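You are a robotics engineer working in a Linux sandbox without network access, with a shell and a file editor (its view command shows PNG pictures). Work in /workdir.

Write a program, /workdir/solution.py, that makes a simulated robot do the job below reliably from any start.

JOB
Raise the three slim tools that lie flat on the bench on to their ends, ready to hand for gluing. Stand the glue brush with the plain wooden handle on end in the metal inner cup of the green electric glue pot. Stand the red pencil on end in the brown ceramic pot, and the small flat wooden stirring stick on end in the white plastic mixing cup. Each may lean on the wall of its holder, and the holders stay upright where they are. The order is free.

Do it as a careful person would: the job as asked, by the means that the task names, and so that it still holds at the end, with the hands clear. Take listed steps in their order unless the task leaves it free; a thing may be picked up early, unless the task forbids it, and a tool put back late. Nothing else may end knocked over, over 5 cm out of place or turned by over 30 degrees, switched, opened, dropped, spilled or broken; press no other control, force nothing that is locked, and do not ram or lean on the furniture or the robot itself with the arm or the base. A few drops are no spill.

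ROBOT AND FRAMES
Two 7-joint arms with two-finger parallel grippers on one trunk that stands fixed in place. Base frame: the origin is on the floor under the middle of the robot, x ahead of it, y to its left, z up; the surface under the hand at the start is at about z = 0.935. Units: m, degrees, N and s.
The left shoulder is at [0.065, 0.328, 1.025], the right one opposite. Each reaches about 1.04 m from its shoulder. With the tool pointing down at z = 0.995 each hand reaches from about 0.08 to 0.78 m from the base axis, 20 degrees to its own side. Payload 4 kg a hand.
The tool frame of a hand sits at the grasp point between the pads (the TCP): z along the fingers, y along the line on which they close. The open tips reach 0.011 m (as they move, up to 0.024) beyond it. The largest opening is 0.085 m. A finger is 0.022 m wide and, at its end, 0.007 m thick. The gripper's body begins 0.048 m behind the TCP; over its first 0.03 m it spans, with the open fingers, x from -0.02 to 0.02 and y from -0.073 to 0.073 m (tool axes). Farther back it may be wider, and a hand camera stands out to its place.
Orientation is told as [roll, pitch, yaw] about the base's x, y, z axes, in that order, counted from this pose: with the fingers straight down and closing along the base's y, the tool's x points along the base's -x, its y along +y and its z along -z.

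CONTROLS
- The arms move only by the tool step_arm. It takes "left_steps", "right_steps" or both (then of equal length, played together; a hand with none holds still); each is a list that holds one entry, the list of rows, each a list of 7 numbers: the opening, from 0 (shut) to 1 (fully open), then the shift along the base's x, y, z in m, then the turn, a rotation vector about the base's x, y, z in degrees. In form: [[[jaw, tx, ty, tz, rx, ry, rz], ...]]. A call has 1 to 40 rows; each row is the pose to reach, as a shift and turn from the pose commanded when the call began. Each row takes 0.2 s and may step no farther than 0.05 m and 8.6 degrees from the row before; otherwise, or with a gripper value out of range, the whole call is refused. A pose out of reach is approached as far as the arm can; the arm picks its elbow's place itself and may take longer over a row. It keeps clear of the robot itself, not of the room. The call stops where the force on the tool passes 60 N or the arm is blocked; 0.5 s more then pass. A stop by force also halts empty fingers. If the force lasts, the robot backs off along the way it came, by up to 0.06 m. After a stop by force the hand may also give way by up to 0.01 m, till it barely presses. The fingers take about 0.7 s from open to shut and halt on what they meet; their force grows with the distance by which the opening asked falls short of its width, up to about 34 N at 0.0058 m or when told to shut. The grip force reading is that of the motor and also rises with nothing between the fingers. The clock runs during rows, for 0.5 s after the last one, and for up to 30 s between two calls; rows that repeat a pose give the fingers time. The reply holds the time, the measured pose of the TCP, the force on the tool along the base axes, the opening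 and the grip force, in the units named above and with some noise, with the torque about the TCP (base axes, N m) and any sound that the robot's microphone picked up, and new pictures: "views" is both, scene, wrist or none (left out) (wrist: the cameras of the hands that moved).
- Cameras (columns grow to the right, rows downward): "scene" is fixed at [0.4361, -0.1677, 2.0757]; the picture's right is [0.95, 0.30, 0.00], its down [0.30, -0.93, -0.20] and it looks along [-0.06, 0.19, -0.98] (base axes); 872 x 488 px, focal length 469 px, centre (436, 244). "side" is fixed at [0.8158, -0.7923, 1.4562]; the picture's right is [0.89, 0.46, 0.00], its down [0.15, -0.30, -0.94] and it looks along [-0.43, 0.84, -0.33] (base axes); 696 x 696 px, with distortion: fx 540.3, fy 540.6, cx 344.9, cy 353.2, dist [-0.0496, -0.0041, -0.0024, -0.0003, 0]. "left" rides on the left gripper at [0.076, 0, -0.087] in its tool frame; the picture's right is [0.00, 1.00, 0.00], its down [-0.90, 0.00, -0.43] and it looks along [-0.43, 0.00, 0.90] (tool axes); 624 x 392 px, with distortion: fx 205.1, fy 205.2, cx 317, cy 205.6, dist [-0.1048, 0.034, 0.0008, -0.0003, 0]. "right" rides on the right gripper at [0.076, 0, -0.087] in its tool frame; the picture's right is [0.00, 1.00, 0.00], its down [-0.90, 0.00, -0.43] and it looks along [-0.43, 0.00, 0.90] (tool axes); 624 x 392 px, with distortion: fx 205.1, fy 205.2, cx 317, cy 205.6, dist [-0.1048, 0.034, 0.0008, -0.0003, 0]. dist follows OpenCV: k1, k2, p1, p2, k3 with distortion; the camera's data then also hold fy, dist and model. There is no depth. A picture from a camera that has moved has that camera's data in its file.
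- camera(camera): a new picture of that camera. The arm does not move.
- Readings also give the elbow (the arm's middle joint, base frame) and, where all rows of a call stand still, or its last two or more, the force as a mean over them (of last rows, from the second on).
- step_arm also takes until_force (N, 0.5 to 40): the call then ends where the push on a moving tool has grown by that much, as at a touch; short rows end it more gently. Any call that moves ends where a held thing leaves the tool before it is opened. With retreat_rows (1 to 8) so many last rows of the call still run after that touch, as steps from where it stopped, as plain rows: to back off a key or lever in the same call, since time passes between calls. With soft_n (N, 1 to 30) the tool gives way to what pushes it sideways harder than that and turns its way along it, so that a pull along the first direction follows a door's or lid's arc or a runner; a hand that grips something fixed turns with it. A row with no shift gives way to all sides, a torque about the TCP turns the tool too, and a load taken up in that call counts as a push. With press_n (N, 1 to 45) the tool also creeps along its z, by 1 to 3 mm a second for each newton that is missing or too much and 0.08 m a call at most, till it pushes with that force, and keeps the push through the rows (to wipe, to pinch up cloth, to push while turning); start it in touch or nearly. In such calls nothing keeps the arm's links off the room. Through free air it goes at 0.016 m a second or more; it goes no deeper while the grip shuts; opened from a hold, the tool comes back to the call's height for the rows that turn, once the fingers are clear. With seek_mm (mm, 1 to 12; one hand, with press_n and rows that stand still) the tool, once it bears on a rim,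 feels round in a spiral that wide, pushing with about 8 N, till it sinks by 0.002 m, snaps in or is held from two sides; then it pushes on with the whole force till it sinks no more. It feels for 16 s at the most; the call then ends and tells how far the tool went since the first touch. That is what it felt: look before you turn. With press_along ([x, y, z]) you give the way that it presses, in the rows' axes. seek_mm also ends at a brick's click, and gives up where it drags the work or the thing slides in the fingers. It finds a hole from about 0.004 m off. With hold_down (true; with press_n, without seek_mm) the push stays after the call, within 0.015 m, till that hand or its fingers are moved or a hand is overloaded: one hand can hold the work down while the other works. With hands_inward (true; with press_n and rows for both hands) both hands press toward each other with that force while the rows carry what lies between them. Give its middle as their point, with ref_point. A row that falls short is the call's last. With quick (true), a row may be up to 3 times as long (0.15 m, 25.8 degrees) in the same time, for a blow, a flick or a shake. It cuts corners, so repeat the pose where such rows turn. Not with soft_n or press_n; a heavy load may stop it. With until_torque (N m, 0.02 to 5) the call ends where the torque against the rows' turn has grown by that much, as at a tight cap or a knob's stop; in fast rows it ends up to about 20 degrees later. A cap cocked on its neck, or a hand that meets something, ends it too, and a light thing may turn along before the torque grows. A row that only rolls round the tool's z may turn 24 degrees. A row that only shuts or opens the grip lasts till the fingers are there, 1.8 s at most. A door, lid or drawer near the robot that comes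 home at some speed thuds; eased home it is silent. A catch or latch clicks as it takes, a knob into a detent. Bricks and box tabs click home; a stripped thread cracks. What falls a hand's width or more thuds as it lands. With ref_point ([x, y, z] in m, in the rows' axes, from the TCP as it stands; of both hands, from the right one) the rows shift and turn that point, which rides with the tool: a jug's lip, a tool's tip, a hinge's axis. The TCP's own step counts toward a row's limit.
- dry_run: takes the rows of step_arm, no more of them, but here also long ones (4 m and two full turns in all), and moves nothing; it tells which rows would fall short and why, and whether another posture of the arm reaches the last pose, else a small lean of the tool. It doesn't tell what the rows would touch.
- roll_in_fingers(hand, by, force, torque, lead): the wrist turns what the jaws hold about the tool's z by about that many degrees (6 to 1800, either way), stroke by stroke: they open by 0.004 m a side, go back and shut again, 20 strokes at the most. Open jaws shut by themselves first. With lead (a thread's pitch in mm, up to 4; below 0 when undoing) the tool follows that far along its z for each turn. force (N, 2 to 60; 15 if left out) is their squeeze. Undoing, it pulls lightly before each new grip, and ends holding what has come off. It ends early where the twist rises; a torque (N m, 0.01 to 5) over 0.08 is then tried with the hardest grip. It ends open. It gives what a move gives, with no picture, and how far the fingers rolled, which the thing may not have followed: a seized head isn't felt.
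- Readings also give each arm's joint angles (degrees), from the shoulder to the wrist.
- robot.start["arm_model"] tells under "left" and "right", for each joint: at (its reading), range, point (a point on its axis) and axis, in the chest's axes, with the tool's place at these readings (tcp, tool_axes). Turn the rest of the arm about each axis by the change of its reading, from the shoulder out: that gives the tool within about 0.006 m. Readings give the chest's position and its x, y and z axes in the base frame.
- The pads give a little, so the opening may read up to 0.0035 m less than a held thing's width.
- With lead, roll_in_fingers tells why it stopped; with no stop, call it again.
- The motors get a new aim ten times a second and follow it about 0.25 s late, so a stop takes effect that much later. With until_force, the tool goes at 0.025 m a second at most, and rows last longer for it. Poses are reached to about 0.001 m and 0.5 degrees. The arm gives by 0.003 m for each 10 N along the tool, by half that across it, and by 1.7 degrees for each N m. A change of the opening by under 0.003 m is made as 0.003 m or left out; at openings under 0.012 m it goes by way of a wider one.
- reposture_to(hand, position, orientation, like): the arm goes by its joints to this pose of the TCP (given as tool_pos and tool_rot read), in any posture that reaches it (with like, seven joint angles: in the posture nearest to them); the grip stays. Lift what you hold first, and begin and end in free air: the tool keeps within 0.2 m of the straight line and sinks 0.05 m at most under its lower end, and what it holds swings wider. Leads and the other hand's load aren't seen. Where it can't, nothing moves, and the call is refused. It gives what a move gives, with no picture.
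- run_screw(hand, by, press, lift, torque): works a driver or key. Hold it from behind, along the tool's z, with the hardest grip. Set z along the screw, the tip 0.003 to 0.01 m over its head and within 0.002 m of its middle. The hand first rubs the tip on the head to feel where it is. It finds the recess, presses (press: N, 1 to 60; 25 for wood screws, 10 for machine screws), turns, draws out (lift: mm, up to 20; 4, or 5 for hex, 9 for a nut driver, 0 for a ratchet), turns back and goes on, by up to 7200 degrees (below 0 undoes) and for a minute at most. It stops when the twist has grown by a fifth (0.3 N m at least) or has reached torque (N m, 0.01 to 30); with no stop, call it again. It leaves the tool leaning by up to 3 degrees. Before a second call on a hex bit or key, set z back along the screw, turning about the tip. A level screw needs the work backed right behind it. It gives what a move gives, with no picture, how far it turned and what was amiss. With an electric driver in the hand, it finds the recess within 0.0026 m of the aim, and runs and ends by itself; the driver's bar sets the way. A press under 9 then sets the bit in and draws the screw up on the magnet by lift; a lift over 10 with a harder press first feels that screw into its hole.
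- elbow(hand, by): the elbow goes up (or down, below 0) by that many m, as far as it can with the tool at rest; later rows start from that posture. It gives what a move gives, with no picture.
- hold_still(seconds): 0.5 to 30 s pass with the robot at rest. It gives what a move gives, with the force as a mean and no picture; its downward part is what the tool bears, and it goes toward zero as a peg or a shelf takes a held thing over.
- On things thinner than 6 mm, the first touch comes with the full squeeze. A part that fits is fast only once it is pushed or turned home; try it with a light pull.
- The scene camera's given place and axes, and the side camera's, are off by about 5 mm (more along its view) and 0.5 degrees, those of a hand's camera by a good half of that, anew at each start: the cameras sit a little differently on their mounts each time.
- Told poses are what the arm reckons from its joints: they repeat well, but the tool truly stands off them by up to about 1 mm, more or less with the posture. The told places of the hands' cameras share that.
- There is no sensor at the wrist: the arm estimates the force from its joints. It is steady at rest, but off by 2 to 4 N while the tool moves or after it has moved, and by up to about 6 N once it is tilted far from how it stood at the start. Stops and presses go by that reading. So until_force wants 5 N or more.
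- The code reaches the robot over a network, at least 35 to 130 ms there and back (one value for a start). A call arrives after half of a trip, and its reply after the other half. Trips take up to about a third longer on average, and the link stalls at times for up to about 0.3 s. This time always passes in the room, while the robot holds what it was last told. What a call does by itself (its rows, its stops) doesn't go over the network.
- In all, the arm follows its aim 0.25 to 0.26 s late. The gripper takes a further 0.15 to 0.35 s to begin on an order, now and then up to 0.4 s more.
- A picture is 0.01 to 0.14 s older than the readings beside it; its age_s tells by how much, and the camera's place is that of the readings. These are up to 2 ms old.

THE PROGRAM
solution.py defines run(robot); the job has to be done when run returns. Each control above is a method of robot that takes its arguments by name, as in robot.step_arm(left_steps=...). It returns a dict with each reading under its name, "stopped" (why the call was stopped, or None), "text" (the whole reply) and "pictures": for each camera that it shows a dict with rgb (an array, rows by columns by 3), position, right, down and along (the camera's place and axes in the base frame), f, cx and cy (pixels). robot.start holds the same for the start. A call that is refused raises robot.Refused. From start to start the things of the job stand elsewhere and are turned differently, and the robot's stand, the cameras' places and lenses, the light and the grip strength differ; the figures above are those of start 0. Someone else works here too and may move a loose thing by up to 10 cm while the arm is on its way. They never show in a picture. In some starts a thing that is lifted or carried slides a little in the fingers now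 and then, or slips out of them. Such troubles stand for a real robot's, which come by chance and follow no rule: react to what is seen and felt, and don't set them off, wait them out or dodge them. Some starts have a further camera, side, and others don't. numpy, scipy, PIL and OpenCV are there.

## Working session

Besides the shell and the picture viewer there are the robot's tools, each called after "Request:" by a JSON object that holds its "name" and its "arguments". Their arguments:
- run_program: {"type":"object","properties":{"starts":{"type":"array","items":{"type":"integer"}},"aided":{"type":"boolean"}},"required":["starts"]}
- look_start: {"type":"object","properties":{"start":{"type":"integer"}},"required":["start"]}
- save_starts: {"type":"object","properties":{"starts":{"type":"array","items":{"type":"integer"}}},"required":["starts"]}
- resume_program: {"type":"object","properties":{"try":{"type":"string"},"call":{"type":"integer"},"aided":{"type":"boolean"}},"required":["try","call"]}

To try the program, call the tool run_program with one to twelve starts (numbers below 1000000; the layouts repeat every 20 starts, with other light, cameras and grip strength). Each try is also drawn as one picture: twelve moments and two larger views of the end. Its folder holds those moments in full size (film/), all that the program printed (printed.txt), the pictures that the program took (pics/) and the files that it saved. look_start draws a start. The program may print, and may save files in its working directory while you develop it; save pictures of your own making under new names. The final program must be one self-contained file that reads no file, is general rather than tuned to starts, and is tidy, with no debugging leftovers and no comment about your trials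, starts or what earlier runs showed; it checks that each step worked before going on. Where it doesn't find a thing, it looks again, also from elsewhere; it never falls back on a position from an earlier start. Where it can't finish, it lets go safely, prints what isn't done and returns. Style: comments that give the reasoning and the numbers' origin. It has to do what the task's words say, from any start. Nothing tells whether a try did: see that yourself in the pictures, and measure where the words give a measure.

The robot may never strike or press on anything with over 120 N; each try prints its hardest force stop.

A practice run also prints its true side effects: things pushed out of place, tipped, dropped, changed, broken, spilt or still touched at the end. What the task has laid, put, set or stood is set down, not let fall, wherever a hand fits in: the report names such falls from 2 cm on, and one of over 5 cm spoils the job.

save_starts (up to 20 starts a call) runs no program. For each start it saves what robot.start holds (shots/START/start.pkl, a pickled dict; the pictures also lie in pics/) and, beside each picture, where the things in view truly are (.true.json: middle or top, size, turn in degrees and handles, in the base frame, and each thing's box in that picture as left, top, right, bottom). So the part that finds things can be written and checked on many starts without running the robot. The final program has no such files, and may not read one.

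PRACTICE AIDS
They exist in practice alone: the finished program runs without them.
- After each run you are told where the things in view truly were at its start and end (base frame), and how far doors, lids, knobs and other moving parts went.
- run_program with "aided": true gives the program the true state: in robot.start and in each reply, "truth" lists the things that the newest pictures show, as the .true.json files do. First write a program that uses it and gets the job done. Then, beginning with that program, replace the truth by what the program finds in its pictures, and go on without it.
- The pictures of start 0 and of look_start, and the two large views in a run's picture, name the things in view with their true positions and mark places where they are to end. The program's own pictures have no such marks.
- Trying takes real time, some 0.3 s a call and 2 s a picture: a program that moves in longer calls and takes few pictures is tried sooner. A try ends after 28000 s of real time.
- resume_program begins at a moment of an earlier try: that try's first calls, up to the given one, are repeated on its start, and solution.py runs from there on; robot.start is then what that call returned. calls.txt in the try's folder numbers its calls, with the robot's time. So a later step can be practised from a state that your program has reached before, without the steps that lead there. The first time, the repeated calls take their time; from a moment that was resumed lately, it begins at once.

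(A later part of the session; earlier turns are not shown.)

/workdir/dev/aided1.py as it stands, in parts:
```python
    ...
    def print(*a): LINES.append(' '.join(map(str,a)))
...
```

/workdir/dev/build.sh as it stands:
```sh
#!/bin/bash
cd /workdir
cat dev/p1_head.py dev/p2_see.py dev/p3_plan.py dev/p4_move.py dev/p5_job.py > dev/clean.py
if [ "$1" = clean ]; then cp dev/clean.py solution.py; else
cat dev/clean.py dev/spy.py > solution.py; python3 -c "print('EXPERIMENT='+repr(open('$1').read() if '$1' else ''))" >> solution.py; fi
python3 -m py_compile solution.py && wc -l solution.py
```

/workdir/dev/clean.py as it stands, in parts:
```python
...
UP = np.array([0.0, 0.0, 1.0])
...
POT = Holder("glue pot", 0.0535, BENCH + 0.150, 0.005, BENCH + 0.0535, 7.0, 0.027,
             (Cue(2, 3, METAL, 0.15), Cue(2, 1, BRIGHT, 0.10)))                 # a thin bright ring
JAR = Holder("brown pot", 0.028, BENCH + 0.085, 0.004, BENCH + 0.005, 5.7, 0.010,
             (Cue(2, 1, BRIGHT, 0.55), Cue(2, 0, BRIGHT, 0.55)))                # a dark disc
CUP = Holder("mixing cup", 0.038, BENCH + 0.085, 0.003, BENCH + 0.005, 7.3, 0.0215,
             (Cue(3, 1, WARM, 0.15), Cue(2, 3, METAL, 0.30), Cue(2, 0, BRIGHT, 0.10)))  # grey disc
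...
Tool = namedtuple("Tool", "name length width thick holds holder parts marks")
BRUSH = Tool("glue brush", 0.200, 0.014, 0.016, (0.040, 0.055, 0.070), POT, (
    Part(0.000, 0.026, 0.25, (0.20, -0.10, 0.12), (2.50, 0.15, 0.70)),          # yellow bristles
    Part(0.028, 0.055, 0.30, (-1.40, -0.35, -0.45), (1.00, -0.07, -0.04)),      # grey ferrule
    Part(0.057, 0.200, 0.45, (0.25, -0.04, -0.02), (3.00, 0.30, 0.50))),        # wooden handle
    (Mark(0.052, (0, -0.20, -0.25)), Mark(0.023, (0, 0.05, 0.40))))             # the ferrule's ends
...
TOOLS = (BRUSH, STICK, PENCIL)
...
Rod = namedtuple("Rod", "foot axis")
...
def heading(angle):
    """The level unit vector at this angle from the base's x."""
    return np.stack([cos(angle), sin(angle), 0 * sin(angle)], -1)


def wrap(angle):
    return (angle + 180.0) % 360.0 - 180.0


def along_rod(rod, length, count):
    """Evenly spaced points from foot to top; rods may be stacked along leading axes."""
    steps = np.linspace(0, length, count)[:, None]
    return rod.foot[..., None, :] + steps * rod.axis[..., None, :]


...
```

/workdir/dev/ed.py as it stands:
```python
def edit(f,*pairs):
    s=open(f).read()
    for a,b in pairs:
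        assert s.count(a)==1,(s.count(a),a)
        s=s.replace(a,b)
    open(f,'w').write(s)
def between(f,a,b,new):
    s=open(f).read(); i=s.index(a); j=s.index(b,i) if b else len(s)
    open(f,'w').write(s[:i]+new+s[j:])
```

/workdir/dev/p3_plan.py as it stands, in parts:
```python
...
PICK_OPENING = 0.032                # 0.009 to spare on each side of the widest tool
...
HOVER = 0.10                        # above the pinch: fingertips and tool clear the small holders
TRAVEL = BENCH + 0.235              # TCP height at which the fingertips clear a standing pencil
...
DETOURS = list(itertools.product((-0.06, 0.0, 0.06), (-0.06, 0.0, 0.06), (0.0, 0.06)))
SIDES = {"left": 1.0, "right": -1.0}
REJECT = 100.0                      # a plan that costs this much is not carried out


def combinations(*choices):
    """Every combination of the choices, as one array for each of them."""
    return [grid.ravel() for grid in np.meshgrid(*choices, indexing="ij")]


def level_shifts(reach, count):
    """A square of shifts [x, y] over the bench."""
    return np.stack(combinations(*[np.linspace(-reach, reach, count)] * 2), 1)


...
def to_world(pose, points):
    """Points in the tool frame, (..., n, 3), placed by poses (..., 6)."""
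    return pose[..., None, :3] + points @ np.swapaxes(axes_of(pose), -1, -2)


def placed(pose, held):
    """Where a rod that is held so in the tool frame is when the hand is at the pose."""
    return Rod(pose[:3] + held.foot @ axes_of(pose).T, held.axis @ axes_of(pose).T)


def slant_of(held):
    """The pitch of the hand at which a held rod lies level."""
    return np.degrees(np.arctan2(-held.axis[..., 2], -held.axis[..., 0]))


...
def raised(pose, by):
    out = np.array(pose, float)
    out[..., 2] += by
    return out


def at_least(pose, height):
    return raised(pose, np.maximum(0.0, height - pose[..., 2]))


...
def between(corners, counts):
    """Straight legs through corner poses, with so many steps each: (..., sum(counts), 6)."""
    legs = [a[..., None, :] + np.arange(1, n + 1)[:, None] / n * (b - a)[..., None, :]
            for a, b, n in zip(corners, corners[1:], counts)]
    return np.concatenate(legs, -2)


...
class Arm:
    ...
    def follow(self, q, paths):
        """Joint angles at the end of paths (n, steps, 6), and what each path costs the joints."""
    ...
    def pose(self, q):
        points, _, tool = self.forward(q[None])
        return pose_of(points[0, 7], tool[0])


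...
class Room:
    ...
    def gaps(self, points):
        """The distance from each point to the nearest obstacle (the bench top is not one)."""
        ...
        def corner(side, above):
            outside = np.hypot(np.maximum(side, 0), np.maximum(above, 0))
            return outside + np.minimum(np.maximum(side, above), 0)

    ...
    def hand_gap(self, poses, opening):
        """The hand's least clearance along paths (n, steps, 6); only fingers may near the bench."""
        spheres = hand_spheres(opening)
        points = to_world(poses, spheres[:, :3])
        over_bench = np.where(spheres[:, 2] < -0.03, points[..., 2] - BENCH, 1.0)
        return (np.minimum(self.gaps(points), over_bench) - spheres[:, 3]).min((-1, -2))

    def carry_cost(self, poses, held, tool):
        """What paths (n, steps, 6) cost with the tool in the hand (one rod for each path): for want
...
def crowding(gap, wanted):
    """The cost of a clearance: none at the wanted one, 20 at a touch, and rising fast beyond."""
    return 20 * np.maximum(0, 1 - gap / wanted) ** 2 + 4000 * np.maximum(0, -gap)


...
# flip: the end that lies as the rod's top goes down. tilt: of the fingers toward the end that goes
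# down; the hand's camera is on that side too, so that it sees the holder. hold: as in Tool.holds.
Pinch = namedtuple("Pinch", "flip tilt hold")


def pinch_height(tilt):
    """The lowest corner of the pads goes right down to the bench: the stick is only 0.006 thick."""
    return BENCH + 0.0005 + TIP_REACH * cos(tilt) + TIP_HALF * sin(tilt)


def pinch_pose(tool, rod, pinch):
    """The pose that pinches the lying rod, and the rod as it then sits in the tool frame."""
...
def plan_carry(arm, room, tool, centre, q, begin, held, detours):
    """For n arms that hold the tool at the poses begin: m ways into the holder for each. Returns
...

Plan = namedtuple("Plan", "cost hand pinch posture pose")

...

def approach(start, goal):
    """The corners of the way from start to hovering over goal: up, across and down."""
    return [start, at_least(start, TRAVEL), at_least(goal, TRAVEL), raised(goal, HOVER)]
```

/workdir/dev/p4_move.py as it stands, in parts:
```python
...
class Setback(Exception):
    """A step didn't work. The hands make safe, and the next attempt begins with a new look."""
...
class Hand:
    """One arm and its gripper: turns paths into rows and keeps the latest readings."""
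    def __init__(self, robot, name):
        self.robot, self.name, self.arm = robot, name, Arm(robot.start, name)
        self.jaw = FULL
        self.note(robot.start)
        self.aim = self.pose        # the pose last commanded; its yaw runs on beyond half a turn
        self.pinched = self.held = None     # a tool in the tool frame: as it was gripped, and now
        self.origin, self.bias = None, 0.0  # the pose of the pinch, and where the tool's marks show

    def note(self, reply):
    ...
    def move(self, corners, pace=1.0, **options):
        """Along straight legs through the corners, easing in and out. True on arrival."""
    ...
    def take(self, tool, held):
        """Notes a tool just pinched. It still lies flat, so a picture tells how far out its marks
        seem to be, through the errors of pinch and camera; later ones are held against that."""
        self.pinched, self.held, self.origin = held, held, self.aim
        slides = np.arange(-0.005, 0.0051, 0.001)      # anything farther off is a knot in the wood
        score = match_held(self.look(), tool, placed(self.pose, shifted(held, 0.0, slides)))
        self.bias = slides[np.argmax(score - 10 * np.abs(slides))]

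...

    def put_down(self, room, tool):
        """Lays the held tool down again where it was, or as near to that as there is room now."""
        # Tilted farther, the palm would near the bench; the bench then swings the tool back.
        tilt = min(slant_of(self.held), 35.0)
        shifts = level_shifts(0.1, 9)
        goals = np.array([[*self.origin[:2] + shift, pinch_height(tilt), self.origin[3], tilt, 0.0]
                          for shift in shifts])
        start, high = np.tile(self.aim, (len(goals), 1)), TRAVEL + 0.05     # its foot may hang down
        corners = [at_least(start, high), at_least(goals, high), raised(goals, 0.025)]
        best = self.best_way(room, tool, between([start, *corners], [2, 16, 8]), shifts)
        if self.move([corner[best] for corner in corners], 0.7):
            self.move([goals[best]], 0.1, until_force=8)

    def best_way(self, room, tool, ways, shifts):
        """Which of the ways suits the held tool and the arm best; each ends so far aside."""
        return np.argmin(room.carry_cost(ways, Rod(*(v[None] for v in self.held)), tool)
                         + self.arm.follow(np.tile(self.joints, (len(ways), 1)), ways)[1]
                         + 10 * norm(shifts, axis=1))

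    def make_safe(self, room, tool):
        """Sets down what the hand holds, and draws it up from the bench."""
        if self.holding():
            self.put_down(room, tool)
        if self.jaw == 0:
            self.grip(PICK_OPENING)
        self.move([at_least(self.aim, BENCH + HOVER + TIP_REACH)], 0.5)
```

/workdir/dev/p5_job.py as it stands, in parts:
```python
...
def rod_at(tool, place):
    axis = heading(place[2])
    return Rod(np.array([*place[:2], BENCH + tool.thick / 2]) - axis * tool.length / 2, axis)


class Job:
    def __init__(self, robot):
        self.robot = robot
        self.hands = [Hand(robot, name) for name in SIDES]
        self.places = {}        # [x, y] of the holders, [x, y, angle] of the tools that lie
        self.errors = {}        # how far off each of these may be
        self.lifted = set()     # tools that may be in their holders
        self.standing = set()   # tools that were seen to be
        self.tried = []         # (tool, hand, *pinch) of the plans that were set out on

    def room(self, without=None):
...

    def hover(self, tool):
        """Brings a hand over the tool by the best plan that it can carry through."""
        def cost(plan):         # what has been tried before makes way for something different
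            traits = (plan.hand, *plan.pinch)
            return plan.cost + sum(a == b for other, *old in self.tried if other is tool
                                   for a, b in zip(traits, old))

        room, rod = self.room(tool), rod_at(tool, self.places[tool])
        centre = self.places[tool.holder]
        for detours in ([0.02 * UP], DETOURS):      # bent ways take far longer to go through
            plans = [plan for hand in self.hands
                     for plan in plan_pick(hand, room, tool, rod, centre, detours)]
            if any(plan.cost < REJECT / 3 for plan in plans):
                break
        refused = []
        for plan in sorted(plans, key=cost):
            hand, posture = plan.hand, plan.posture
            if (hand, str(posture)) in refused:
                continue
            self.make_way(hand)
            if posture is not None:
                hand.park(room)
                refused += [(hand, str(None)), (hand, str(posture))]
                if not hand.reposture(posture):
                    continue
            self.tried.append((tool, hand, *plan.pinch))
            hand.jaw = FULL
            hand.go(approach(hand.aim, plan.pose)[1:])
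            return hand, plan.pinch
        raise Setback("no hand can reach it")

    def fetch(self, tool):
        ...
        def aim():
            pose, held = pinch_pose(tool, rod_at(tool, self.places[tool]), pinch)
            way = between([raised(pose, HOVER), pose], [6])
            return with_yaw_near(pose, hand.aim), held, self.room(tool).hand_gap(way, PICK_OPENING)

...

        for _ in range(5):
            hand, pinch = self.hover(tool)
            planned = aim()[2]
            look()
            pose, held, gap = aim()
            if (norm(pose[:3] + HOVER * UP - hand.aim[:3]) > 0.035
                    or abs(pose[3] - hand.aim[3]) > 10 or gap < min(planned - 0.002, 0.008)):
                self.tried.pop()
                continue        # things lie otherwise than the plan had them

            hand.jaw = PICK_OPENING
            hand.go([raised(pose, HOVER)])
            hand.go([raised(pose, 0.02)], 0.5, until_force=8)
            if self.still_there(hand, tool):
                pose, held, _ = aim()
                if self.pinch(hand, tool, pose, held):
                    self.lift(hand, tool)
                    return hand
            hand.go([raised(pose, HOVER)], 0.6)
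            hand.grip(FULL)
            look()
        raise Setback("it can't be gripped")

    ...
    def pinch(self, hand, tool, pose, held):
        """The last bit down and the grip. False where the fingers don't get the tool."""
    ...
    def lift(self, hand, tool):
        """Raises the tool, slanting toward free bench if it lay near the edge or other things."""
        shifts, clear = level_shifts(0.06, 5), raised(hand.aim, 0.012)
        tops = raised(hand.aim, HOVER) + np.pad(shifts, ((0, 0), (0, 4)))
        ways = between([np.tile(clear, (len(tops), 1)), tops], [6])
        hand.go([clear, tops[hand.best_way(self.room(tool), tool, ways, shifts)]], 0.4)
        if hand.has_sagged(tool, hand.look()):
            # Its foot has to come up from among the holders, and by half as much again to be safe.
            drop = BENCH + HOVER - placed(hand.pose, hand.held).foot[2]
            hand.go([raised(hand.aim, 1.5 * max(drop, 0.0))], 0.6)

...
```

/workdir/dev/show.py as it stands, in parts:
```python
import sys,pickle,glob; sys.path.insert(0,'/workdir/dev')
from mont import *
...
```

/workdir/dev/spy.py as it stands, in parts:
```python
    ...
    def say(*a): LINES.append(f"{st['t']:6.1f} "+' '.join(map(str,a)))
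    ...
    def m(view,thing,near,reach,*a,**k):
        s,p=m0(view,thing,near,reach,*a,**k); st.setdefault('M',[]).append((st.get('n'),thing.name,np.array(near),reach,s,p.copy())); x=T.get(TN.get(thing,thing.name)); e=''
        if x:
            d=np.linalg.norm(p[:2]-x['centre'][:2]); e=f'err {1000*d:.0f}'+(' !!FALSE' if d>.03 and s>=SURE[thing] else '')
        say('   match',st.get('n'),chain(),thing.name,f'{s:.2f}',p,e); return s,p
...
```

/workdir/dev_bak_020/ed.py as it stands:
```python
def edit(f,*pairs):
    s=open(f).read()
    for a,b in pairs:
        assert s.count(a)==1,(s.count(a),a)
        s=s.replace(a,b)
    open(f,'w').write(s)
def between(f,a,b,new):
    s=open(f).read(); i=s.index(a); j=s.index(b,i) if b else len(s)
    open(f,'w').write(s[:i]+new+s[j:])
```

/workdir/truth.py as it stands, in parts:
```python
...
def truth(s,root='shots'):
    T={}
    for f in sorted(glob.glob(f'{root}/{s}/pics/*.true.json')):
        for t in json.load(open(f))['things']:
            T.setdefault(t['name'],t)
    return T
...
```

```bash
cd /workdir; cat > /tmp/e.py <<'E'
import sys; sys.path.insert(0,'/workdir/dev')
from ed import *
f='dev/p3_plan.py'
edit(f,('''# down; the hand's camera is on that side too, so that it sees the holder. hold: as in Tool.holds.
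Pinch = namedtuple("Pinch", "flip tilt hold")
''','''# down; the hand's camera is on that side too, so that it sees the holder. hold: as in Tool.holds.
# aside: the pinch only serves to lay a tool that is hemmed in somewhere else, so any part will do.
Pinch = namedtuple("Pinch", "flip tilt hold aside")


def pinches_of(tool, aside):
    flips = (False, True) if aside or tool is not BRUSH else (False,)   # bristles go into the glue
    holds = (0.0, 0.02, 0.04, 0.06) if aside else tool.holds
    return [Pinch(*choice, aside) for choice in itertools.product(flips, (0, 15, 30), holds)]
'''))
between(f,'Plan = namedtuple','def approach','''# A plan for a pinch at pose, with the rod as it is then held and the joints once it is lifted. The
# hand may set out as it stands (posture None), or after changing to one of its parked postures.
Plan = namedtuple("Plan", "cost hand pinch posture pose held joints")


def plan_pick(hand, room, tool, rod, pinches):
    """The ways in which this hand can get to the tool and lift it, the best first."""
    poses, helds = zip(*[pinch_pose(tool, rod, pinch) for pinch in pinches])
    poses = np.array(poses)
    cost = crowding(room.hand_gap(between([raised(poses, HOVER), poses], [6]), PICK_OPENING), 0.02)
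    # Upright pads have the longest hold on the tool, and near its middle the least twist to bear.
    cost += [p.tilt / 15 + 60 * (p.hold - pinches[0].hold) for p in pinches]

    postures = np.vstack([hand.joints, hand.arm.postures])
    starts = np.array([hand.aim] + [hand.arm.pose(q) for q in hand.arm.postures])
    i, j, k = combinations(range(len(pinches)), range(len(postures)), (0, 1))
    goal = poses[i].copy()
    turn = wrap(goal[:, 3] - starts[j, 3])
    goal[:, 3] = starts[j, 3] + turn - k * 360 * np.sign(turn)      # the short or the long way
    keep = np.abs(goal[:, 3] - starts[j, 3]) < np.where(j == 0, 270, 120)
    i, j, goal = i[keep], j[keep], goal[keep]
    way = between(approach(starts[j], goal) + [goal, raised(goal, HOVER)], [2, 16, 3, 3, 3])
    q, strain = hand.arm.follow(postures[j], way)
    cost = cost[i] + strain + 4 * (j > 0) + np.abs(goal[:, 3] - starts[j, 3]) / 180
    return [Plan(cost[n], hand, pinches[i[n]], postures[j[n]] if j[n] else None, goal[n],
                 helds[i[n]], q[n]) for n in np.argsort(cost)[:200] if cost[n] < REJECT]


def with_carry(picks, room, tool, centre, detours):
    """One hand's plans, each with the cost of its best way on into the holder."""
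    if not picks:
        return []
    _, hands, _, _, poses, helds, joints = zip(*picks)
    costs = plan_carry(hands[0].arm, room, tool, centre, np.array(joints), raised(poses, HOVER),
                       Rod(*map(np.array, zip(*helds))), detours)[0].min(1)
    return [plan._replace(cost=plan.cost + cost) for plan, cost in zip(picks, costs)
            if plan.cost + cost < REJECT]


''')
f='dev/p5_job.py'
between(f,'    def hover(self, tool):','        refused = []','''    def plans(self, tool):
        """The plans for the tool as it lies, the best first."""
        def picks(aside):
            return [plan_pick(hand, room, tool, rod, pinches_of(tool, aside)) for hand in self.hands]

        def cost(plan):         # what has been tried before makes way for something different
            traits = (plan.hand, *plan.pinch[:3])
            return plan.cost + sum(a == b for old in tried for a, b in zip(traits, old))

        room, rod = self.room(tool), rod_at(tool, self.places[tool])
        tried, centre = self.tried[tool], self.places[tool.holder]
        for detours in ([0.02 * UP], DETOURS):      # bent ways take far longer to go through
            plans = [plan for some in picks(False)
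                     for plan in with_carry(some, room, tool, centre, detours)]
            if any(plan.cost < TIGHT for plan in plans):
                return sorted(plans, key=cost)
        # Laying it aside first beats a tight plan, but less so each time that it hasn't helped.
        toll = TIGHT * (1 + sum(aside for *_, aside in tried))
        plans += [plan._replace(cost=plan.cost + toll) for some in picks(True) for plan in some]
        return sorted(plans, key=cost)

    def hover(self, tool):
        """Brings a hand over the tool by the best plan that it can carry through."""
''')
edit(f,('for plan in sorted(plans, key=cost):','for plan in self.plans(tool):'),
('hand.park(room)\n','hand.park(self.room(tool))\n'),
('self.tried.append((tool, hand, *plan.pinch))','self.tried[tool].append((hand, *plan.pinch))'),
('self.tried.pop()','self.tried[tool].pop()'),
('''        self.tried = []         # (tool, hand, *pinch) of the plans that were set out on
''','''        self.tried = {tool: [] for tool in TOOLS}   # (hand, *pinch) of the plans set out on
'''),
('''                    self.lift(hand, tool)
''','''                    if pinch.aside:
                        raise Setback("it is hemmed in, and is first laid down where there is room")
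                    self.lift(hand, tool)
'''))
edit('dev/p3_plan.py',('''REJECT = 100.0                      # a plan that costs this much is not carried out
''','''TIGHT, REJECT = 33.0, 100.0         # costs of plans: better ones are sought; not carried out
'''))
f='dev/p4_move.py'
between(f,'    def put_down(','    def make_safe','''    def resting(self, room, tool):
        """The corners of the way to the nearest place where the held tool can lie with room for a
        new pinch: up, across, down and the last bit."""
        # Tilted farther, the palm would near the bench; the bench then swings the tool back.
        tilt = min(slant_of(self.held), 35.0)
        shifts = level_shifts(0.1, 9)
        goals = np.array([[*self.origin[:2] + shift, pinch_height(tilt), self.origin[3], tilt, 0.0]
                          for shift in shifts])
        start, high = np.tile(self.aim, (len(goals), 1)), TRAVEL + 0.05     # its foot may hang down
        corners = [at_least(start, high), at_least(goals, high), raised(goals, 0.025), goals]
        costs = self.way_costs(room, tool, between([start, *corners[:3]], [2, 16, 8]), shifts)
        # The palm is 0.073 wide to either side, and about as far above a tool that it pinches.
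        palm = to_world(raised(goals, 0.073), along_rod(self.held, tool.length, 8))
        best = np.argmin(costs + crowding(np.maximum(0, room.gaps(palm).min(1)), 0.1))
        return [corner[best] for corner in corners]

    def way_costs(self, room, tool, ways, shifts):
        """What the ways cost the held tool and the arm; each ends so far aside."""
        return (room.carry_cost(ways, Rod(*(v[None] for v in self.held)), tool)
                + self.arm.follow(np.tile(self.joints, (len(ways), 1)), ways)[1]
                + 10 * norm(shifts, axis=1))

''')
edit(f,('''            self.put_down(room, tool)
''','''            *way, goal = self.resting(room, tool)
            if self.move(way, 0.7):
                self.move([goal], 0.1, until_force=8)
'''))
edit('dev/p5_job.py',('tops[hand.best_way(self.room(tool), tool, ways, shifts)]','tops[hand.way_costs(self.room(tool), tool, ways, shifts).argmin()]'))
E
python /tmp/e.py && bash dev/build.sh clean; cp good/solution_020.py solution.py
cat > dev/t_aside.py <<'E'
import sys,time; sys.path.insert(0,'.')
from truth import *
exec(open('dev/clean.py').read())
from multiprocessing import Pool
np.set_printoptions(precision=3,suppress=True,linewidth=170,legacy='1.25')
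TN={POT:'glue pot liner',JAR:'brush jar',CUP:'mixing cup'}
class R: pass
def job(s):
    r=R(); r.start=start(s); T=truth(s); J=Job(r); park(J)
    for h,n in TN.items(): J.places[h]=np.array(T[n]['centre'][:2])
    for t in TOOLS: J.places[t]=np.array([*T[t.name]['centre'][:2],180. if t is BRUSH else T[t.name]['yaw']])
    return J
def park(J):
    for h in J.hands: h.joints=h.arm.postures[2]; h.aim=h.pose=h.arm.pose(h.joints)
def chain(J,t):
    out=[]
    for n in range(4):
        P=J.plans(t)
        if not P: out.append('NONE'); break
        p=P[0]; g=J.room(t).hand_gap(p.pose[None,None],PICK_OPENING)[0]
        out.append(f'{J.places[t]} {p.hand.name[0]} {tuple(p.pinch)} c{p.cost:.0f} g{1000*g:.0f}')
        if not p.pinch.aside: break
        h=p.hand; J.tried[t].append((h,*p.pinch)); h.held=p.held; h.origin=p.pose; h.aim=raised(p.pose,HOVER); h.joints=p.joints
        goal=h.resting(J.room(t),t)[-1]; rod=placed(goal,h.held); m=rod.foot+rod.axis*t.length/2
        ax=-rod.axis if p.pinch.flip else rod.axis
        J.places[t]=np.array([*m[:2],np.degrees(np.arctan2(ax[1],ax[0]))]); park(J)
    return out,(P[0].cost if P else 999)
def one(a):
    s,seed,turn=a; J=job(s); out=[]; rng=np.random.default_rng(seed*100+s)
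    for t in TOOLS:
        while True:
            p=J.places[t]+[*(rng.uniform(.03,.1 if turn<100 else .15)*heading(rng.uniform(0,360)))[:2],rng.uniform(-turn,turn)]
            if p[0]>J.places[POT][0]-.49 and J.room(t).gaps(along_rod(rod_at(t,p),t.length,20)).min()>.007: J.places[t]=p; break
        o,c=chain(J,t)
        if len(o)>1 or c>TIGHT: out.append(f'{s}/{seed} {t.name[:6]} '+' -> '.join(o))
        del J.places[t]; J.lifted.add(t)
    return out
if __name__=='__main__':
    if sys.argv[1]=='one':
        J=job(1); J.places[BRUSH]=np.array([.339,.164,183.]); print(chain(J,BRUSH)); sys.exit()
    with Pool(2) as P:
        for o in P.imap(one,[(s,k,float(sys.argv[1])) for k in map(int,sys.argv[2:]) for s in range(20)]):
            for l in o: print(l,flush=True)
E
export OMP_NUM_THREADS=1; time python dev/t_aside.py one; time python dev/t_aside.py 45 1 2 3
```

```text
1298 solution.py
(['[  0.339   0.164 183.   ] l (False, 0, 0.0, True) c36 g18', '[   0.314    0.239 -177.   ] l (False, 15, 0.04, False) c24 g25'], 23.82833353258492)
19/1 stirri [   0.452   -0.12  -122.851] r (False, 0, 0.0, True) c35 g27 -> [   0.402   -0.12  -122.851] r (False, 30, 0.034, False) c12 g30
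2/2 glue b [  0.199   0.302 208.418] l (False, 0, 0.0, True) c37 g23 -> [   0.274    0.302 -151.582] l (False, 15, 0.04, False) c21 g51
16/2 stirri [   0.204   -0.126 -135.755] l (True, 30, 0.034, False) c34 g14
real	0m2.677s
user	0m2.422s
sys	0m0.145s

real	4m19.148s
user	7m57.793s
sys	0m18.465s
```

```bash
cd /workdir; export OMP_NUM_THREADS=1; time python dev/t_aside.py 180 1 2 3 4 2>&1 | cut -c1-330
```

```text
2/1 glue b [  0.208   0.258 296.581] l (False, 15, 0.04, False) c35 g4
8/1 glue b [ 0.254  0.305 27.301] l (True, 0, 0.0, True) c37 g16 -> [ 0.279  0.405 27.301] l (False, 15, 0.04, False) c23 g30
19/1 glue b [  0.334   0.089 294.846] l (True, 15, 0.0, True) c37 g16 -> [  0.334  -0.011 -65.154] r (True, 0, 0.0, True) c69 g35 -> [  0.359  -0.036 -65.154] l (False, 0, 0.02, True) c104 g40 -> [  0.359  -0.036 -65.154] r (False, 15, 0.0, True) c136 g43
1/2 glue b [  0.254   0.22  320.005] l (True, 0, 0.0, True) c36 g31 -> [  0.329   0.245 -39.995] l (False, 0, 0.055, False) c15 g41
5/2 pencil [ 0.465 -0.186 38.929] r (True, 0, 0.0, True) c38 g13 -> [ 0.39  -0.136 38.929] r (False, 0, 0.06, False) c12 g50
6/2 glue b [  0.469   0.252 298.529] l (True, 0, 0.0, True) c36 g17 -> [  0.394   0.327 -61.471] l (False, 15, 0.04, False) c23 g51
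3/3 pencil [  0.456  -0.314 -99.481] r (False, 15, 0.06, False) c60 g-4
8/3 glue b [ 0.25   0.323 26.59 ] l (True, 0, 0.0, True) c36 g25 -> [ 0.275  0.423 26.59 ] l (False, 15, 0.055, False) c26 g48
9/3 glue b [  0.404   0.205 354.297] l (True, 30, 0.02, True) c84 g-4 -> [ 0.404  0.28  -5.703] l (True, 0, 0.0, True) c69 g24 -> [ 0.379  0.28  -5.703] l (True, 0, 0.0, True) c102 g21 -> [ 0.379  0.28  -5.703] l (False, 0, 0.04, True) c138 g23
6/4 glue b [  0.384   0.201 353.014] l (True, 0, 0.0, True) c36 g28 -> [ 0.384  0.201 -6.986] l (True, 0, 0.0, True) c69 g28 -> [ 0.384  0.201 -6.986] l (True, 15, 0.02, True) c104 g27 -> [ 0.384  0.201 -6.986] l (True, 0, 0.0, True) c135 g28
6/4 stirri [  0.467  -0.023 134.689] r (False, 0, 0.0, True) c43 g26 -> [  0.392  -0.048 134.689] r (False, 15, 0.034, False) c9 g42
7/4 stirri [  0.427   0.017 -86.128] l (False, 0, 0.06, False) c40 g2
11/4 glue b [  0.336   0.207 359.132] l (True, 0, 0.0, True) c36 g26 -> [ 0.336  0.232 -0.868] l (False, 0, 0.04, False) c40 g7
18/4 glue b [  0.406   0.149 322.599] l (True, 0, 0.04, True) c38 g28 -> [  0.381   0.199 -37.401] l (True, 0, 0.0, True) c69 g46 -> [  0.381   0.199 -37.401] l (False, 0, 0.0, True) c103 g46 -> [  0.381   0.199 -37.401] l (True, 15, 0.02, True) c137 g51
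real	6m38.083s
user	11m59.248s
sys	0m28.172s
```

```bash
cd /workdir; cat > /tmp/e.py <<'E'
import sys; sys.path.insert(0,'/workdir/dev')
from ed import *
f='dev/p4_move.py'
between(f,'    def resting(','    def way_costs','''    def resting(self, room, tool):
        """The corners of the way to lay the held tool down: up, across, down and the last bit. It
        is to lie as near to its home as leaves room for a new pinch."""
        # Tilted farther, the palm would near the bench; the bench then swings the tool back.
        tilt, shifts = min(slant_of(self.held), 35.0), level_shifts(0.1, 9)
        which, turn = combinations(range(len(shifts)), np.arange(-360.0, 361.0, 30.0))
        near = np.abs(self.home[3] + turn - self.aim[3]) < 250
        shifts, turn = shifts[which[near]], turn[near]
        goals = np.tile([*self.home[:2], pinch_height(tilt), self.home[3], tilt, 0], (len(turn), 1))
        goals[:, [0, 1, 3]] += np.column_stack([shifts, turn])
        start, high = np.tile(self.aim, (len(goals), 1)), TRAVEL + 0.05     # its foot may hang down
        corners = [at_least(start, high), at_least(goals, high), raised(goals, 0.025), goals]
        costs = self.way_costs(room, tool, between([start, *corners[:3]], [2, 16, 8]), shifts)
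        # The palm is 0.073 wide to either side, and about as far above a tool that it pinches.
        palm = room.gaps(to_world(raised(goals, 0.073), along_rod(self.held, tool.length, 8)))
        costs += crowding(np.maximum(0, palm.min(1)), 0.1) + np.abs(wrap(turn)) / 10
        return [corner[costs.argmin()] for corner in corners]

''')
edit(f,('''        self.origin, self.bias = None, 0.0  # the pose of the pinch, and where the tool's marks show
''','''        self.home, self.bias = None, 0.0    # the pose to lay it down at; how far out its marks show
'''),('self.pinched, self.held, self.origin = held, held, self.aim','self.pinched, self.held, self.home = held, held, self.aim.copy()'))
edit('dev/p5_job.py',('''                    if pinch.aside:
''','''                    if pinch.aside and tool is BRUSH:   # best with its bristles toward the pot
                        hand.home[3] = 0.0 if pinch.flip else 180.0
                    if pinch.aside:
'''))
edit('dev/t_aside.py',("h.origin=p.pose;","h.home=p.pose.copy(); h.home[3]=(0. if p.pinch.flip else 180.) if t is BRUSH else h.home[3];"))
E
python /tmp/e.py && bash dev/build.sh clean; cp good/solution_020.py solution.py; export OMP_NUM_THREADS=1; time python dev/t_aside.py one;  time python dev/t_aside.py 180 1 2 3 4 2>&1 | cut -c1-330
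```

```text
1302 solution.py
(['[  0.339   0.164 183.   ] l (False, 0, 0.0, True) c36 g18', '[   0.314    0.239 -180.   ] l (False, 15, 0.04, False) c29 g29'], 28.84475642121874)
2/1 glue b [  0.208   0.258 296.581] l (False, 15, 0.04, False) c35 g4
8/1 glue b [ 0.254  0.305 27.301] l (True, 0, 0.0, True) c37 g16 -> [  0.279   0.205 180.   ] l (False, 15, 0.04, False) c26 g51
19/1 glue b [  0.334   0.089 294.846] l (True, 15, 0.0, True) c37 g16 -> [  0.331   0.164 -90.   ] l (False, 0, 0.0, True) c69 g32 -> [   0.381    0.239 -150.   ] l (False, 30, 0.04, False) c19 g46
1/2 glue b [  0.254   0.22  320.005] l (True, 0, 0.0, True) c36 g31 -> [   0.329    0.27  -150.   ] l (False, 15, 0.04, False) c19 g41
5/2 pencil [ 0.465 -0.186 38.929] r (True, 0, 0.0, True) c38 g13 -> [ 0.39  -0.136 38.929] r (False, 0, 0.06, False) c12 g50
6/2 glue b [  0.469   0.252 298.529] l (True, 0, 0.0, True) c36 g17 -> [  0.369   0.277 150.   ] l (False, 15, 0.04, False) c31 g51
3/3 pencil [  0.456  -0.314 -99.481] r (False, 15, 0.06, False) c60 g-4
8/3 glue b [ 0.25   0.323 26.59 ] l (True, 0, 0.0, True) c36 g25 -> [ 0.25   0.373 90.   ] l (False, 15, 0.04, False) c14 g51
9/3 glue b [  0.404   0.205 354.297] l (True, 30, 0.02, True) c84 g-4 -> [  0.347   0.101 -90.   ] l (False, 15, 0.04, False) c29 g23
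6/4 glue b [  0.384   0.201 353.014] l (True, 0, 0.0, True) c36 g28 -> [   0.384    0.201 -150.   ] l (False, 15, 0.07, False) c25 g14
6/4 stirri [  0.467  -0.023 134.689] r (False, 0, 0.0, True) c43 g26 -> [  0.392  -0.048 134.689] r (False, 15, 0.034, False) c9 g42
7/4 stirri [  0.427   0.017 -86.128] l (False, 0, 0.06, False) c40 g2
11/4 glue b [  0.336   0.207 359.132] l (True, 0, 0.0, True) c36 g26 -> [   0.336    0.257 -150.   ] l (False, 30, 0.04, False) c19 g46
18/4 glue b [  0.406   0.149 322.599] l (True, 0, 0.04, True) c38 g28 -> [   0.365    0.178 -150.   ] l (False, 30, 0.04, False) c19 g31
real	0m2.838s
user	0m2.636s
sys	0m0.138s

real	6m0.610s
user	11m15.094s
sys	0m25.011s
```

```bash
cd /workdir; cat > dev/t_base.py <<'E'
import sys; sys.argv=['x']; src=open('dev/t_aside.py').read().split("if __name__")[0]; exec(src)
def base(s):
    J=job(s); J.hands=Job(J.robot).hands; out=[]
    for t in TOOLS:
        P=J.plans(t); out.append(f'{t.name[:6]} {P[0].hand.name[0]} {tuple(P[0].pinch)} {P[0].cost:.0f}'); del J.places[t]; J.lifted.add(t); park(J)
    return f'{s} '+' | '.join(out)
with Pool(2) as P:
    for o in P.imap(base,range(20)): print(o)
E
export OMP_NUM_THREADS=1; time python dev/t_base.py; cat dev/x_sag.py; ls dev
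```

```text
0 glue b l (False, 15, 0.04, False) 31 | stirri l (False, 30, 0.034, False) 13 | pencil r (True, 15, 0.032, False) 12
1 glue b l (False, 15, 0.04, False) 27 | stirri r (False, 30, 0.034, False) 13 | pencil r (False, 0, 0.06, False) 12
2 glue b l (False, 0, 0.055, False) 31 | stirri l (True, 0, 0.06, False) 16 | pencil r (True, 15, 0.046, False) 13
3 glue b l (False, 15, 0.04, False) 27 | stirri l (False, 15, 0.034, False) 14 | pencil r (False, 0, 0.046, False) 16
4 glue b l (False, 15, 0.04, False) 31 | stirri l (True, 30, 0.034, False) 11 | pencil r (False, 15, 0.046, False) 12
5 glue b l (False, 15, 0.04, False) 21 | stirri r (False, 15, 0.034, False) 12 | pencil r (False, 15, 0.032, False) 11
6 glue b l (False, 15, 0.04, False) 19 | stirri l (False, 30, 0.047, False) 20 | pencil r (True, 0, 0.06, False) 16
7 glue b l (False, 15, 0.04, False) 24 | stirri r (True, 30, 0.047, False) 16 | pencil r (True, 15, 0.032, False) 10
8 glue b l (False, 0, 0.055, False) 25 | stirri r (False, 30, 0.034, False) 11 | pencil r (False, 15, 0.032, False) 12
9 glue b l (False, 30, 0.04, False) 28 | stirri l (False, 0, 0.06, False) 15 | pencil r (True, 30, 0.06, False) 31
10 glue b l (False, 15, 0.04, False) 23 | stirri l (True, 30, 0.034, False) 14 | pencil l (True, 30, 0.032, False) 15
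11 glue b l (False, 15, 0.04, False) 23 | stirri l (False, 0, 0.06, False) 15 | pencil r (False, 15, 0.032, False) 10
12 glue b l (False, 15, 0.04, False) 31 | stirri r (True, 15, 0.034, False) 12 | pencil r (False, 0, 0.06, False) 9
13 glue b l (False, 15, 0.04, False) 23 | stirri r (False, 30, 0.047, False) 27 | pencil r (False, 15, 0.032, False) 16
14 glue b l (False, 15, 0.04, False) 27 | stirri l (False, 30, 0.034, False) 22 | pencil r (False, 15, 0.06, False) 17
15 glue b l (False, 15, 0.04, False) 27 | stirri r (False, 30, 0.034, False) 13 | pencil r (False, 0, 0.06, False) 12
16 glue b l (False, 15, 0.04, False) 26 | stirri l (False, 15, 0.06, False) 32 | pencil r (False, 15, 0.032, False) 11
17 glue b l (False, 15, 0.04, False) 23 | stirri l (True, 15, 0.034, False) 12 | pencil r (True, 30, 0.032, False) 13
18 glue b l (False, 30, 0.04, False) 27 | stirri l (False, 30, 0.034, False) 13 | pencil r (False, 15, 0.032, False) 18
19 glue b l (False, 15, 0.04, False) 20 | stirri r (True, 15, 0.034, False) 21 | pencil r (False, 0, 0.046, False) 10
def _x(say,robot):
    rng=np.random.default_rng(int(robot.start['pictures']['scene']['rgb'].sum())%100000)
    l0=Job.lift; seen=set()
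    def lift(self,hand,tool):
        tilt=hand.aim[4]; room=self.room(tool); slide=rng.choice([0,0,.008])
        for d in (rng.choice([10,18,26,34]),18,10,0):
            t2=tilt+d; p=hand.aim.copy(); p[4]=t2; p[2]=pinch_height(t2)
            p[:3]+=heading(p[3])*(TIP_REACH*(np.sin(np.radians(t2))-np.sin(np.radians(tilt)))+slide)
            q,c=hand.arm.follow(hand.joints[None],between([hand.aim,p,raised(p,.1)],[3,3])[None])
            if t2<=50 and room.hand_gap(p[None],.03)>.004 and c[0]<15: break
        say('!!X tilt',tool.name,tilt,'by',d,'slide',slide)
        hand.grip(.025); hand.move([raised(hand.aim,.004),raised(p,.004),p],.3); hand.grip(0.)
        l0(self,hand,tool)
    Job.lift=lift
    b0=Job.bring
    def bring(self,hand,tool):
        r=b0(self,hand,tool)
        if tool not in seen and rng.random()<.35:
            seen.add(tool); raise Setback('X forced')
        seen.add(tool); return r
    Job.bring=bring
_x(say,robot)
aided1.py
base0.py
build.sh
cam.py
clean.py
data.py
ed.py
fitctl.py
held.pkl
held_data.py
inhand.py
kin0.py
lib.py
mont.py
p1_head.py
p2_see.py
p3_plan.py
p4_move.py
p5_job.py
rep.sh
show.py
spy.py
stand.pkl
sum1.py
t_aside.py
t_base.py
t_bias.py
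t_dec.py
t_err.py
t_held.py
t_held2.py
t_held3.py
t_lean.py
t_plan.py
t_plan2.py
t_plan3.py
t_pot.py
t_prof.py
t_rel.py
t_rim.py
t_rod.py
t_stand.py
t_stand2.py
t_still.py
t_why.py
t_why2.py
x_dry.py
x_lift.py
x_sag.py
real	1m5.049s
user	2m0.944s
sys	0m3.203s
```

```bash
cd /workdir; cat > /tmp/e.py <<'E'
import sys; sys.path.insert(0,'/workdir/dev')
from ed import *
edit('dev/p3_plan.py',('''TIGHT, REJECT = 33.0, 100.0         # costs of plans: better ones are sought; not carried out
''','''REJECT = 100.0                      # a plan that costs this much is not carried out
'''))
edit('dev/p5_job.py',('plan.cost < TIGHT','plan.cost < REJECT / 3'),('toll = TIGHT * (1','toll = 0.45 * REJECT * (1'))
edit('dev/t_aside.py',('c>TIGHT','c>33'))
E
python /tmp/e.py
cat > dev/x_aside.py <<'E'
def _x(say,robot):
    rng=np.random.default_rng(int(robot.start['pictures']['scene']['rgb'].sum())%100000)
    p0=Job.plans; seen={}
    def plans(self,tool):
        if any(t[-1] for t in self.tried[tool]): return p0(self,tool)
        room, rod = self.room(tool), rod_at(tool, self.places[tool])
        if tool not in seen: seen[tool]=(bool(rng.integers(2)),rng.choice([0,.02,.04,.06]))
        f,h=seen[tool]
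        P=[p for hand in self.hands for p in plan_pick(hand,room,tool,rod,pinches_of(tool,True))]
        return sorted(P,key=lambda p:p.cost+10*(p.pinch.flip!=f)+10*(p.pinch.hold!=h))
    Job.plans=plans
    r0=Hand.resting
    def resting(self,room,tool):
        if tool is BRUSH and rng.random()<.6: self.home[3]+=rng.choice([90,180,-90,150])
        c=r0(self,room,tool); say('!!X resting',tool.name,self.aim,c[-1]); return c
    Hand.resting=resting
_x(say,robot)
E
bash dev/build.sh dev/x_aside.py
```

```text
1394 solution.py
```

Request:
{"name": "run_program", "arguments": {"starts": [1,2,8,9], "aided": true}}

```text
start 1: the program ran to its end; ended at 325 s after 147 calls; force stops 0; side effects: none; picture: runs/021_start1/film.png
truly, at the start (base frame, m): glue brush middle [0.3, 0.233, 0.943], turned -90.0 degrees; glue pot liner middle [0.725, 0.15, 1.056], turned -90.0 degrees; stirring stick middle [0.339, -0.058, 0.938], turned -154.0 degrees; mixing cup middle [0.266, 0.103, 0.978], turned 83.0 degrees; pencil middle [0.262, -0.362, 0.939], turned 68.0 degrees; brush jar middle [0.28, -0.206, 0.977], turned -3.0 degrees; kitchen scale tare button middle [0.534, 0.425, 0.954], slid to -0.0 (shut 0.0, open 0.002); white keytop middle [0.6, -0.335, 0.956], turned -90.0 degrees; white keytop middle [0.6, -0.37, 0.956], turned -90.0 degrees; white keytop middle [0.6, -0.3, 0.956], turned -90.0 degrees; white keytop middle [0.6, -0.405, 0.956], turned -90.0 degrees; white keytop middle [0.6, -0.44, 0.956], turned -90.0 degrees; white keytop middle [0.6, -0.475, 0.956], turned -90.0 degrees; keytop rack middle [0.597, -0.44, 0.95], turned -90.0 degrees; white keytop middle [0.6, -0.51, 0.956], turned -90.0 degrees; white keytop middle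 [0.6, -0.545, 0.956], turned -90.0 degrees
truly, at the end (base frame, m): glue brush middle [0.686, 0.134, 1.088], turned 156.0 degrees; glue pot liner middle [0.724, 0.149, 1.056], turned -90.0 degrees; stirring stick middle [0.287, 0.079, 1.019], turned -49.0 degrees; mixing cup middle [0.266, 0.102, 0.978], turned 84.0 degrees; pencil middle [0.282, -0.228, 1.025], turned -83.0 degrees; brush jar middle [0.28, -0.206, 0.977], turned -3.0 degrees; kitchen scale tare button middle [0.534, 0.425, 0.954], slid to -0.0 (shut 0.0, open 0.002); white keytop middle [0.6, -0.475, 0.956], turned -90.0 degrees; white keytop middle [0.6, -0.44, 0.956], turned -90.0 degrees; white keytop middle [0.6, -0.51, 0.956], turned -90.0 degrees; white keytop middle [0.6, -0.405, 0.956], turned -90.0 degrees; white keytop middle [0.6, -0.545, 0.956], turned -90.0 degrees; white keytop middle [0.6, -0.37, 0.956], turned -90.0 degrees; polishing rag middle [0.362, 0.745, 0.938], its own corners [[0.251, 0.832, 0.938], [0.278, 0.635, 0.941], [0.473, 0.661, 0.939], [0.449, 0.855, 0.938]], 100% lying open; white keytop middle [0.6, -0.58, 0.956], turned -90.0 degrees; white keytop middle [0.6, -0.335, 0.956], turned -90.0 degrees
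truly, parts that move: kitchen scale tare button slides from 0 (shut) to 2 (open) mm: -0 at the start, -0 to -0 on the way, -0 at the end; dial turns from 0 (shut) to 355 (open) degrees: 0 at the start, 0 to 0 on the way, 0 at the end; glue pot switch turns from -14 (shut) to 14 (open) degrees: -14 at the start, -14 to -14 on the way, -14 at the end; ink pad lid turns from 0 (shut) to 165 (open) degrees: -0 at the start, -0 to -0 on the way, -0 at the end; jacket thermometer needle turns from 0 (shut) to 270 (open) degrees: 0 at the start, 0 to 0 on the way, 0 at the end

start 2: the program ran to its end; ended at 318 s after 157 calls; force stops 0; side effects: none; picture: runs/021_start2/film.png
truly, at the start (base frame, m): glue brush middle [0.25, 0.283, 0.943], turned -90.0 degrees; glue pot liner middle [0.675, 0.2, 1.056], turned -90.0 degrees; stirring stick middle [0.224, 0.119, 0.938], turned 107.0 degrees; mixing cup middle [0.353, 0.192, 0.978], turned 165.0 degrees; pencil middle [0.278, -0.037, 0.939], turned -1.0 degrees; brush jar middle [0.353, 0.04, 0.977], turned -96.0 degrees; white keytop middle [0.55, -0.355, 0.956], turned -90.0 degrees; white keytop middle [0.55, -0.32, 0.956], turned -90.0 degrees; white keytop middle [0.55, -0.285, 0.956], turned -90.0 degrees; white keytop middle [0.55, -0.39, 0.956], turned -90.0 degrees; white keytop middle [0.55, -0.25, 0.956], turned -90.0 degrees; white keytop middle [0.55, -0.425, 0.956], turned -90.0 degrees; kitchen scale tare button middle [0.484, 0.475, 0.954], slid to -0.0 (shut 0.0, open 0.002); keytop rack middle [0.547, -0.39, 0.95], turned -90.0 degrees; white keytop middle [0.55, -0.46, 0.956], turned -90.0 degrees; white keytop middle [0.55, -0.495, 0.956], turned -90.0 degrees
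truly, at the end (base frame, m): glue brush middle [0.64, 0.222, 1.088], turned 65.0 degrees; glue pot liner middle [0.675, 0.2, 1.056], turned -90.0 degrees; stirring stick middle [0.327, 0.167, 1.019], turned 47.0 degrees; mixing cup middle [0.35, 0.188, 0.978], turned 161.0 degrees; pencil middle [0.359, 0.022, 1.014], turned 113.0 degrees; brush jar middle [0.353, 0.04, 0.977], turned -96.0 degrees; kitchen scale tare button middle [0.484, 0.475, 0.954], slid to -0.0 (shut 0.0, open 0.002); white keytop middle [0.55, -0.46, 0.956], turned -90.0 degrees; white keytop middle [0.55, -0.425, 0.956], turned -90.0 degrees; white keytop middle [0.55, -0.495, 0.956], turned -90.0 degrees; white keytop middle [0.55, -0.39, 0.956], turned -90.0 degrees; white keytop middle [0.55, -0.53, 0.956], turned -90.0 degrees; white keytop middle [0.55, -0.355, 0.956], turned -90.0 degrees; white keytop middle [0.55, -0.32, 0.956], turned -90.0 degrees; keytop rack middle [0.547, -0.39, 0.95], turned -90.0 degrees; white keytop middle [0.55, -0.285, 0.956], turned -90.0 degrees
truly, parts that move: kitchen scale tare button slides from 0 (shut) to 2 (open) mm: -0 at the start, -0 to -0 on the way, -0 at the end; glue pot switch turns from -14 (shut) to 14 (open) degrees: -14 at the start, -14 to -14 on the way, -14 at the end; jacket thermometer needle turns from 0 (shut) to 270 (open) degrees: 0 at the start, 0 to 0 on the way, 0 at the end; dial turns from 0 (shut) to 355 (open) degrees: 0 at the start, 0 to 0 on the way, 0 at the end; liner thermometer needle turns from 0 (shut) to 270 (open) degrees: 0 at the start, 0 to 0 on the way, 0 at the end

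start 8: the program ran to its end; ended at 303 s after 145 calls; force stops 0; side effects: none; picture: runs/021_start8/film.png
truly, at the start (base frame, m): glue brush middle [0.25, 0.233, 0.943], turned -90.0 degrees; glue pot liner middle [0.675, 0.15, 1.056], turned -90.0 degrees; stirring stick middle [0.261, -0.032, 0.938], turned -35.0 degrees; mixing cup middle [0.368, 0.302, 0.978], turned 172.0 degrees; pencil middle [0.329, -0.383, 0.939], turned 7.0 degrees; brush jar middle [0.268, -0.295, 0.977], turned 95.0 degrees; kitchen scale tare button middle [0.484, 0.425, 0.954], slid to -0.0 (shut 0.0, open 0.002); white keytop middle [0.55, -0.335, 0.956], turned -90.0 degrees; white keytop middle [0.55, -0.37, 0.956], turned -90.0 degrees; white keytop middle [0.55, -0.3, 0.956], turned -90.0 degrees; white keytop middle [0.55, -0.405, 0.956], turned -90.0 degrees; white keytop middle [0.55, -0.44, 0.956], turned -90.0 degrees; white keytop middle [0.55, -0.475, 0.956], turned -90.0 degrees; keytop rack middle [0.547, -0.44, 0.95], turned -90.0 degrees; white keytop middle [0.55, -0.51, 0.956], turned -90.0 degrees; kitchen scale middle [0.57, 0.48, 0.944], turned -90.0 degrees
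truly, at the end (base frame, m): glue brush middle [0.633, 0.152, 1.086], turned 168.0 degrees; glue pot liner middle [0.675, 0.15, 1.056], turned -90.0 degrees; stirring stick middle [0.366, 0.267, 1.019], turned 85.0 degrees; mixing cup middle [0.367, 0.299, 0.978], turned 175.0 degrees; pencil middle [0.263, -0.317, 1.025], turned 70.0 degrees; brush jar middle [0.268, -0.295, 0.977], turned 95.0 degrees; kitchen scale tare button middle [0.484, 0.425, 0.954], slid to -0.0 (shut 0.0, open 0.002); white keytop middle [0.55, -0.475, 0.956], turned -90.0 degrees; white keytop middle [0.55, -0.44, 0.956], turned -90.0 degrees; white keytop middle [0.55, -0.51, 0.956], turned -90.0 degrees; white keytop middle [0.55, -0.405, 0.956], turned -90.0 degrees; white keytop middle [0.55, -0.545, 0.956], turned -90.0 degrees; white keytop middle [0.55, -0.37, 0.956], turned -90.0 degrees; white keytop middle [0.55, -0.58, 0.956], turned -90.0 degrees; white keytop middle [0.55, -0.335, 0.956], turned -90.0 degrees; keytop rack middle [0.547, -0.44, 0.95], turned -90.0 degrees
truly, parts that move: kitchen scale tare button slides from 0 (shut) to 2 (open) mm: -0 at the start, -0 to -0 on the way, -0 at the end; dial turns from 0 (shut) to 355 (open) degrees: 0 at the start, 0 to 0 on the way, 0 at the end; glue pot switch turns from -14 (shut) to 14 (open) degrees: -14 at the start, -14 to -14 on the way, -14 at the end; jacket thermometer needle turns from 0 (shut) to 270 (open) degrees: 0 at the start, 0 to 0 on the way, 0 at the end

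start 9: the program ran to its end; ended at 339 s after 154 calls; force stops 0; side effects: none; picture: runs/021_start9/film.png
truly, at the start (base frame, m): glue brush middle [0.35, 0.183, 0.943], turned -90.0 degrees; glue pot liner middle [0.775, 0.1, 1.056], turned -90.0 degrees; stirring stick middle [0.391, 0.224, 0.938], turned 172.0 degrees; mixing cup middle [0.456, 0.093, 0.978], turned -65.0 degrees; pencil middle [0.489, -0.308, 0.939], turned 82.0 degrees; brush jar middle [0.453, -0.097, 0.977], turned -60.0 degrees; kitchen scale tare button middle [0.584, 0.375, 0.954], slid to -0.0 (shut 0.0, open 0.002); white keytop middle [0.65, -0.35, 0.956], turned -90.0 degrees; white keytop middle [0.65, -0.385, 0.956], turned -90.0 degrees; white keytop middle [0.65, -0.42, 0.956], turned -90.0 degrees; white keytop middle [0.65, -0.455, 0.956], turned -90.0 degrees; white keytop middle [0.65, -0.49, 0.956], turned -90.0 degrees; white keytop middle [0.65, -0.525, 0.956], turned -90.0 degrees; kitchen scale middle [0.67, 0.43, 0.944], turned -90.0 degrees; keytop rack middle [0.647, -0.49, 0.95], turned -90.0 degrees; key lead middle [0.682, -0.262, 0.944], turned -90.0 degrees
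truly, at the end (base frame, m): glue brush middle [0.739, 0.12, 1.087], turned 14.0 degrees; glue pot liner middle [0.775, 0.1, 1.056], turned -90.0 degrees; stirring stick middle [0.443, 0.122, 1.019], turned 111.0 degrees; mixing cup middle [0.456, 0.093, 0.978], turned -65.0 degrees; pencil middle [0.443, -0.117, 1.023], turned -134.0 degrees; brush jar middle [0.453, -0.097, 0.977], turned -60.0 degrees; polishing rag middle [0.412, 0.695, 0.938], its own corners [[0.301, 0.782, 0.938], [0.328, 0.585, 0.941], [0.523, 0.611, 0.939], [0.499, 0.805, 0.938]], 100% lying open; white keytop middle [0.65, -0.455, 0.956], turned -90.0 degrees; white keytop middle [0.65, -0.49, 0.956], turned -90.0 degrees; white keytop middle [0.65, -0.42, 0.956], turned -90.0 degrees; white keytop middle [0.65, -0.525, 0.956], turned -90.0 degrees; white keytop middle [0.65, -0.385, 0.956], turned -90.0 degrees; white keytop middle [0.65, -0.56, 0.956], turned -90.0 degrees; white keytop middle [0.65, -0.35, 0.956], turned -90.0 degrees; white keytop middle [0.65, -0.595, 0.956], turned -90.0 degrees; keytop rack middle [0.647, -0.49, 0.95], turned -90.0 degrees
truly, parts that move: kitchen scale tare button slides from 0 (shut) to 2 (open) mm: -0 at the start, -0 to -0 on the way, -0 at the end; glue pot switch turns from -14 (shut) to 14 (open) degrees: -14 at the start, -14 to -14 on the way, -14 at the end; jacket thermometer needle turns from 0 (shut) to 270 (open) degrees: 0 at the start, 0 to 0 on the way, 0 at the end; dial turns from 0 (shut) to 355 (open) degrees: 0 at the start, 0 to 0 on the way, 0 at the end; liner thermometer needle turns from 0 (shut) to 270 (open) degrees: 0 at the start, 0 to 0 on the way, 0 at the end
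```

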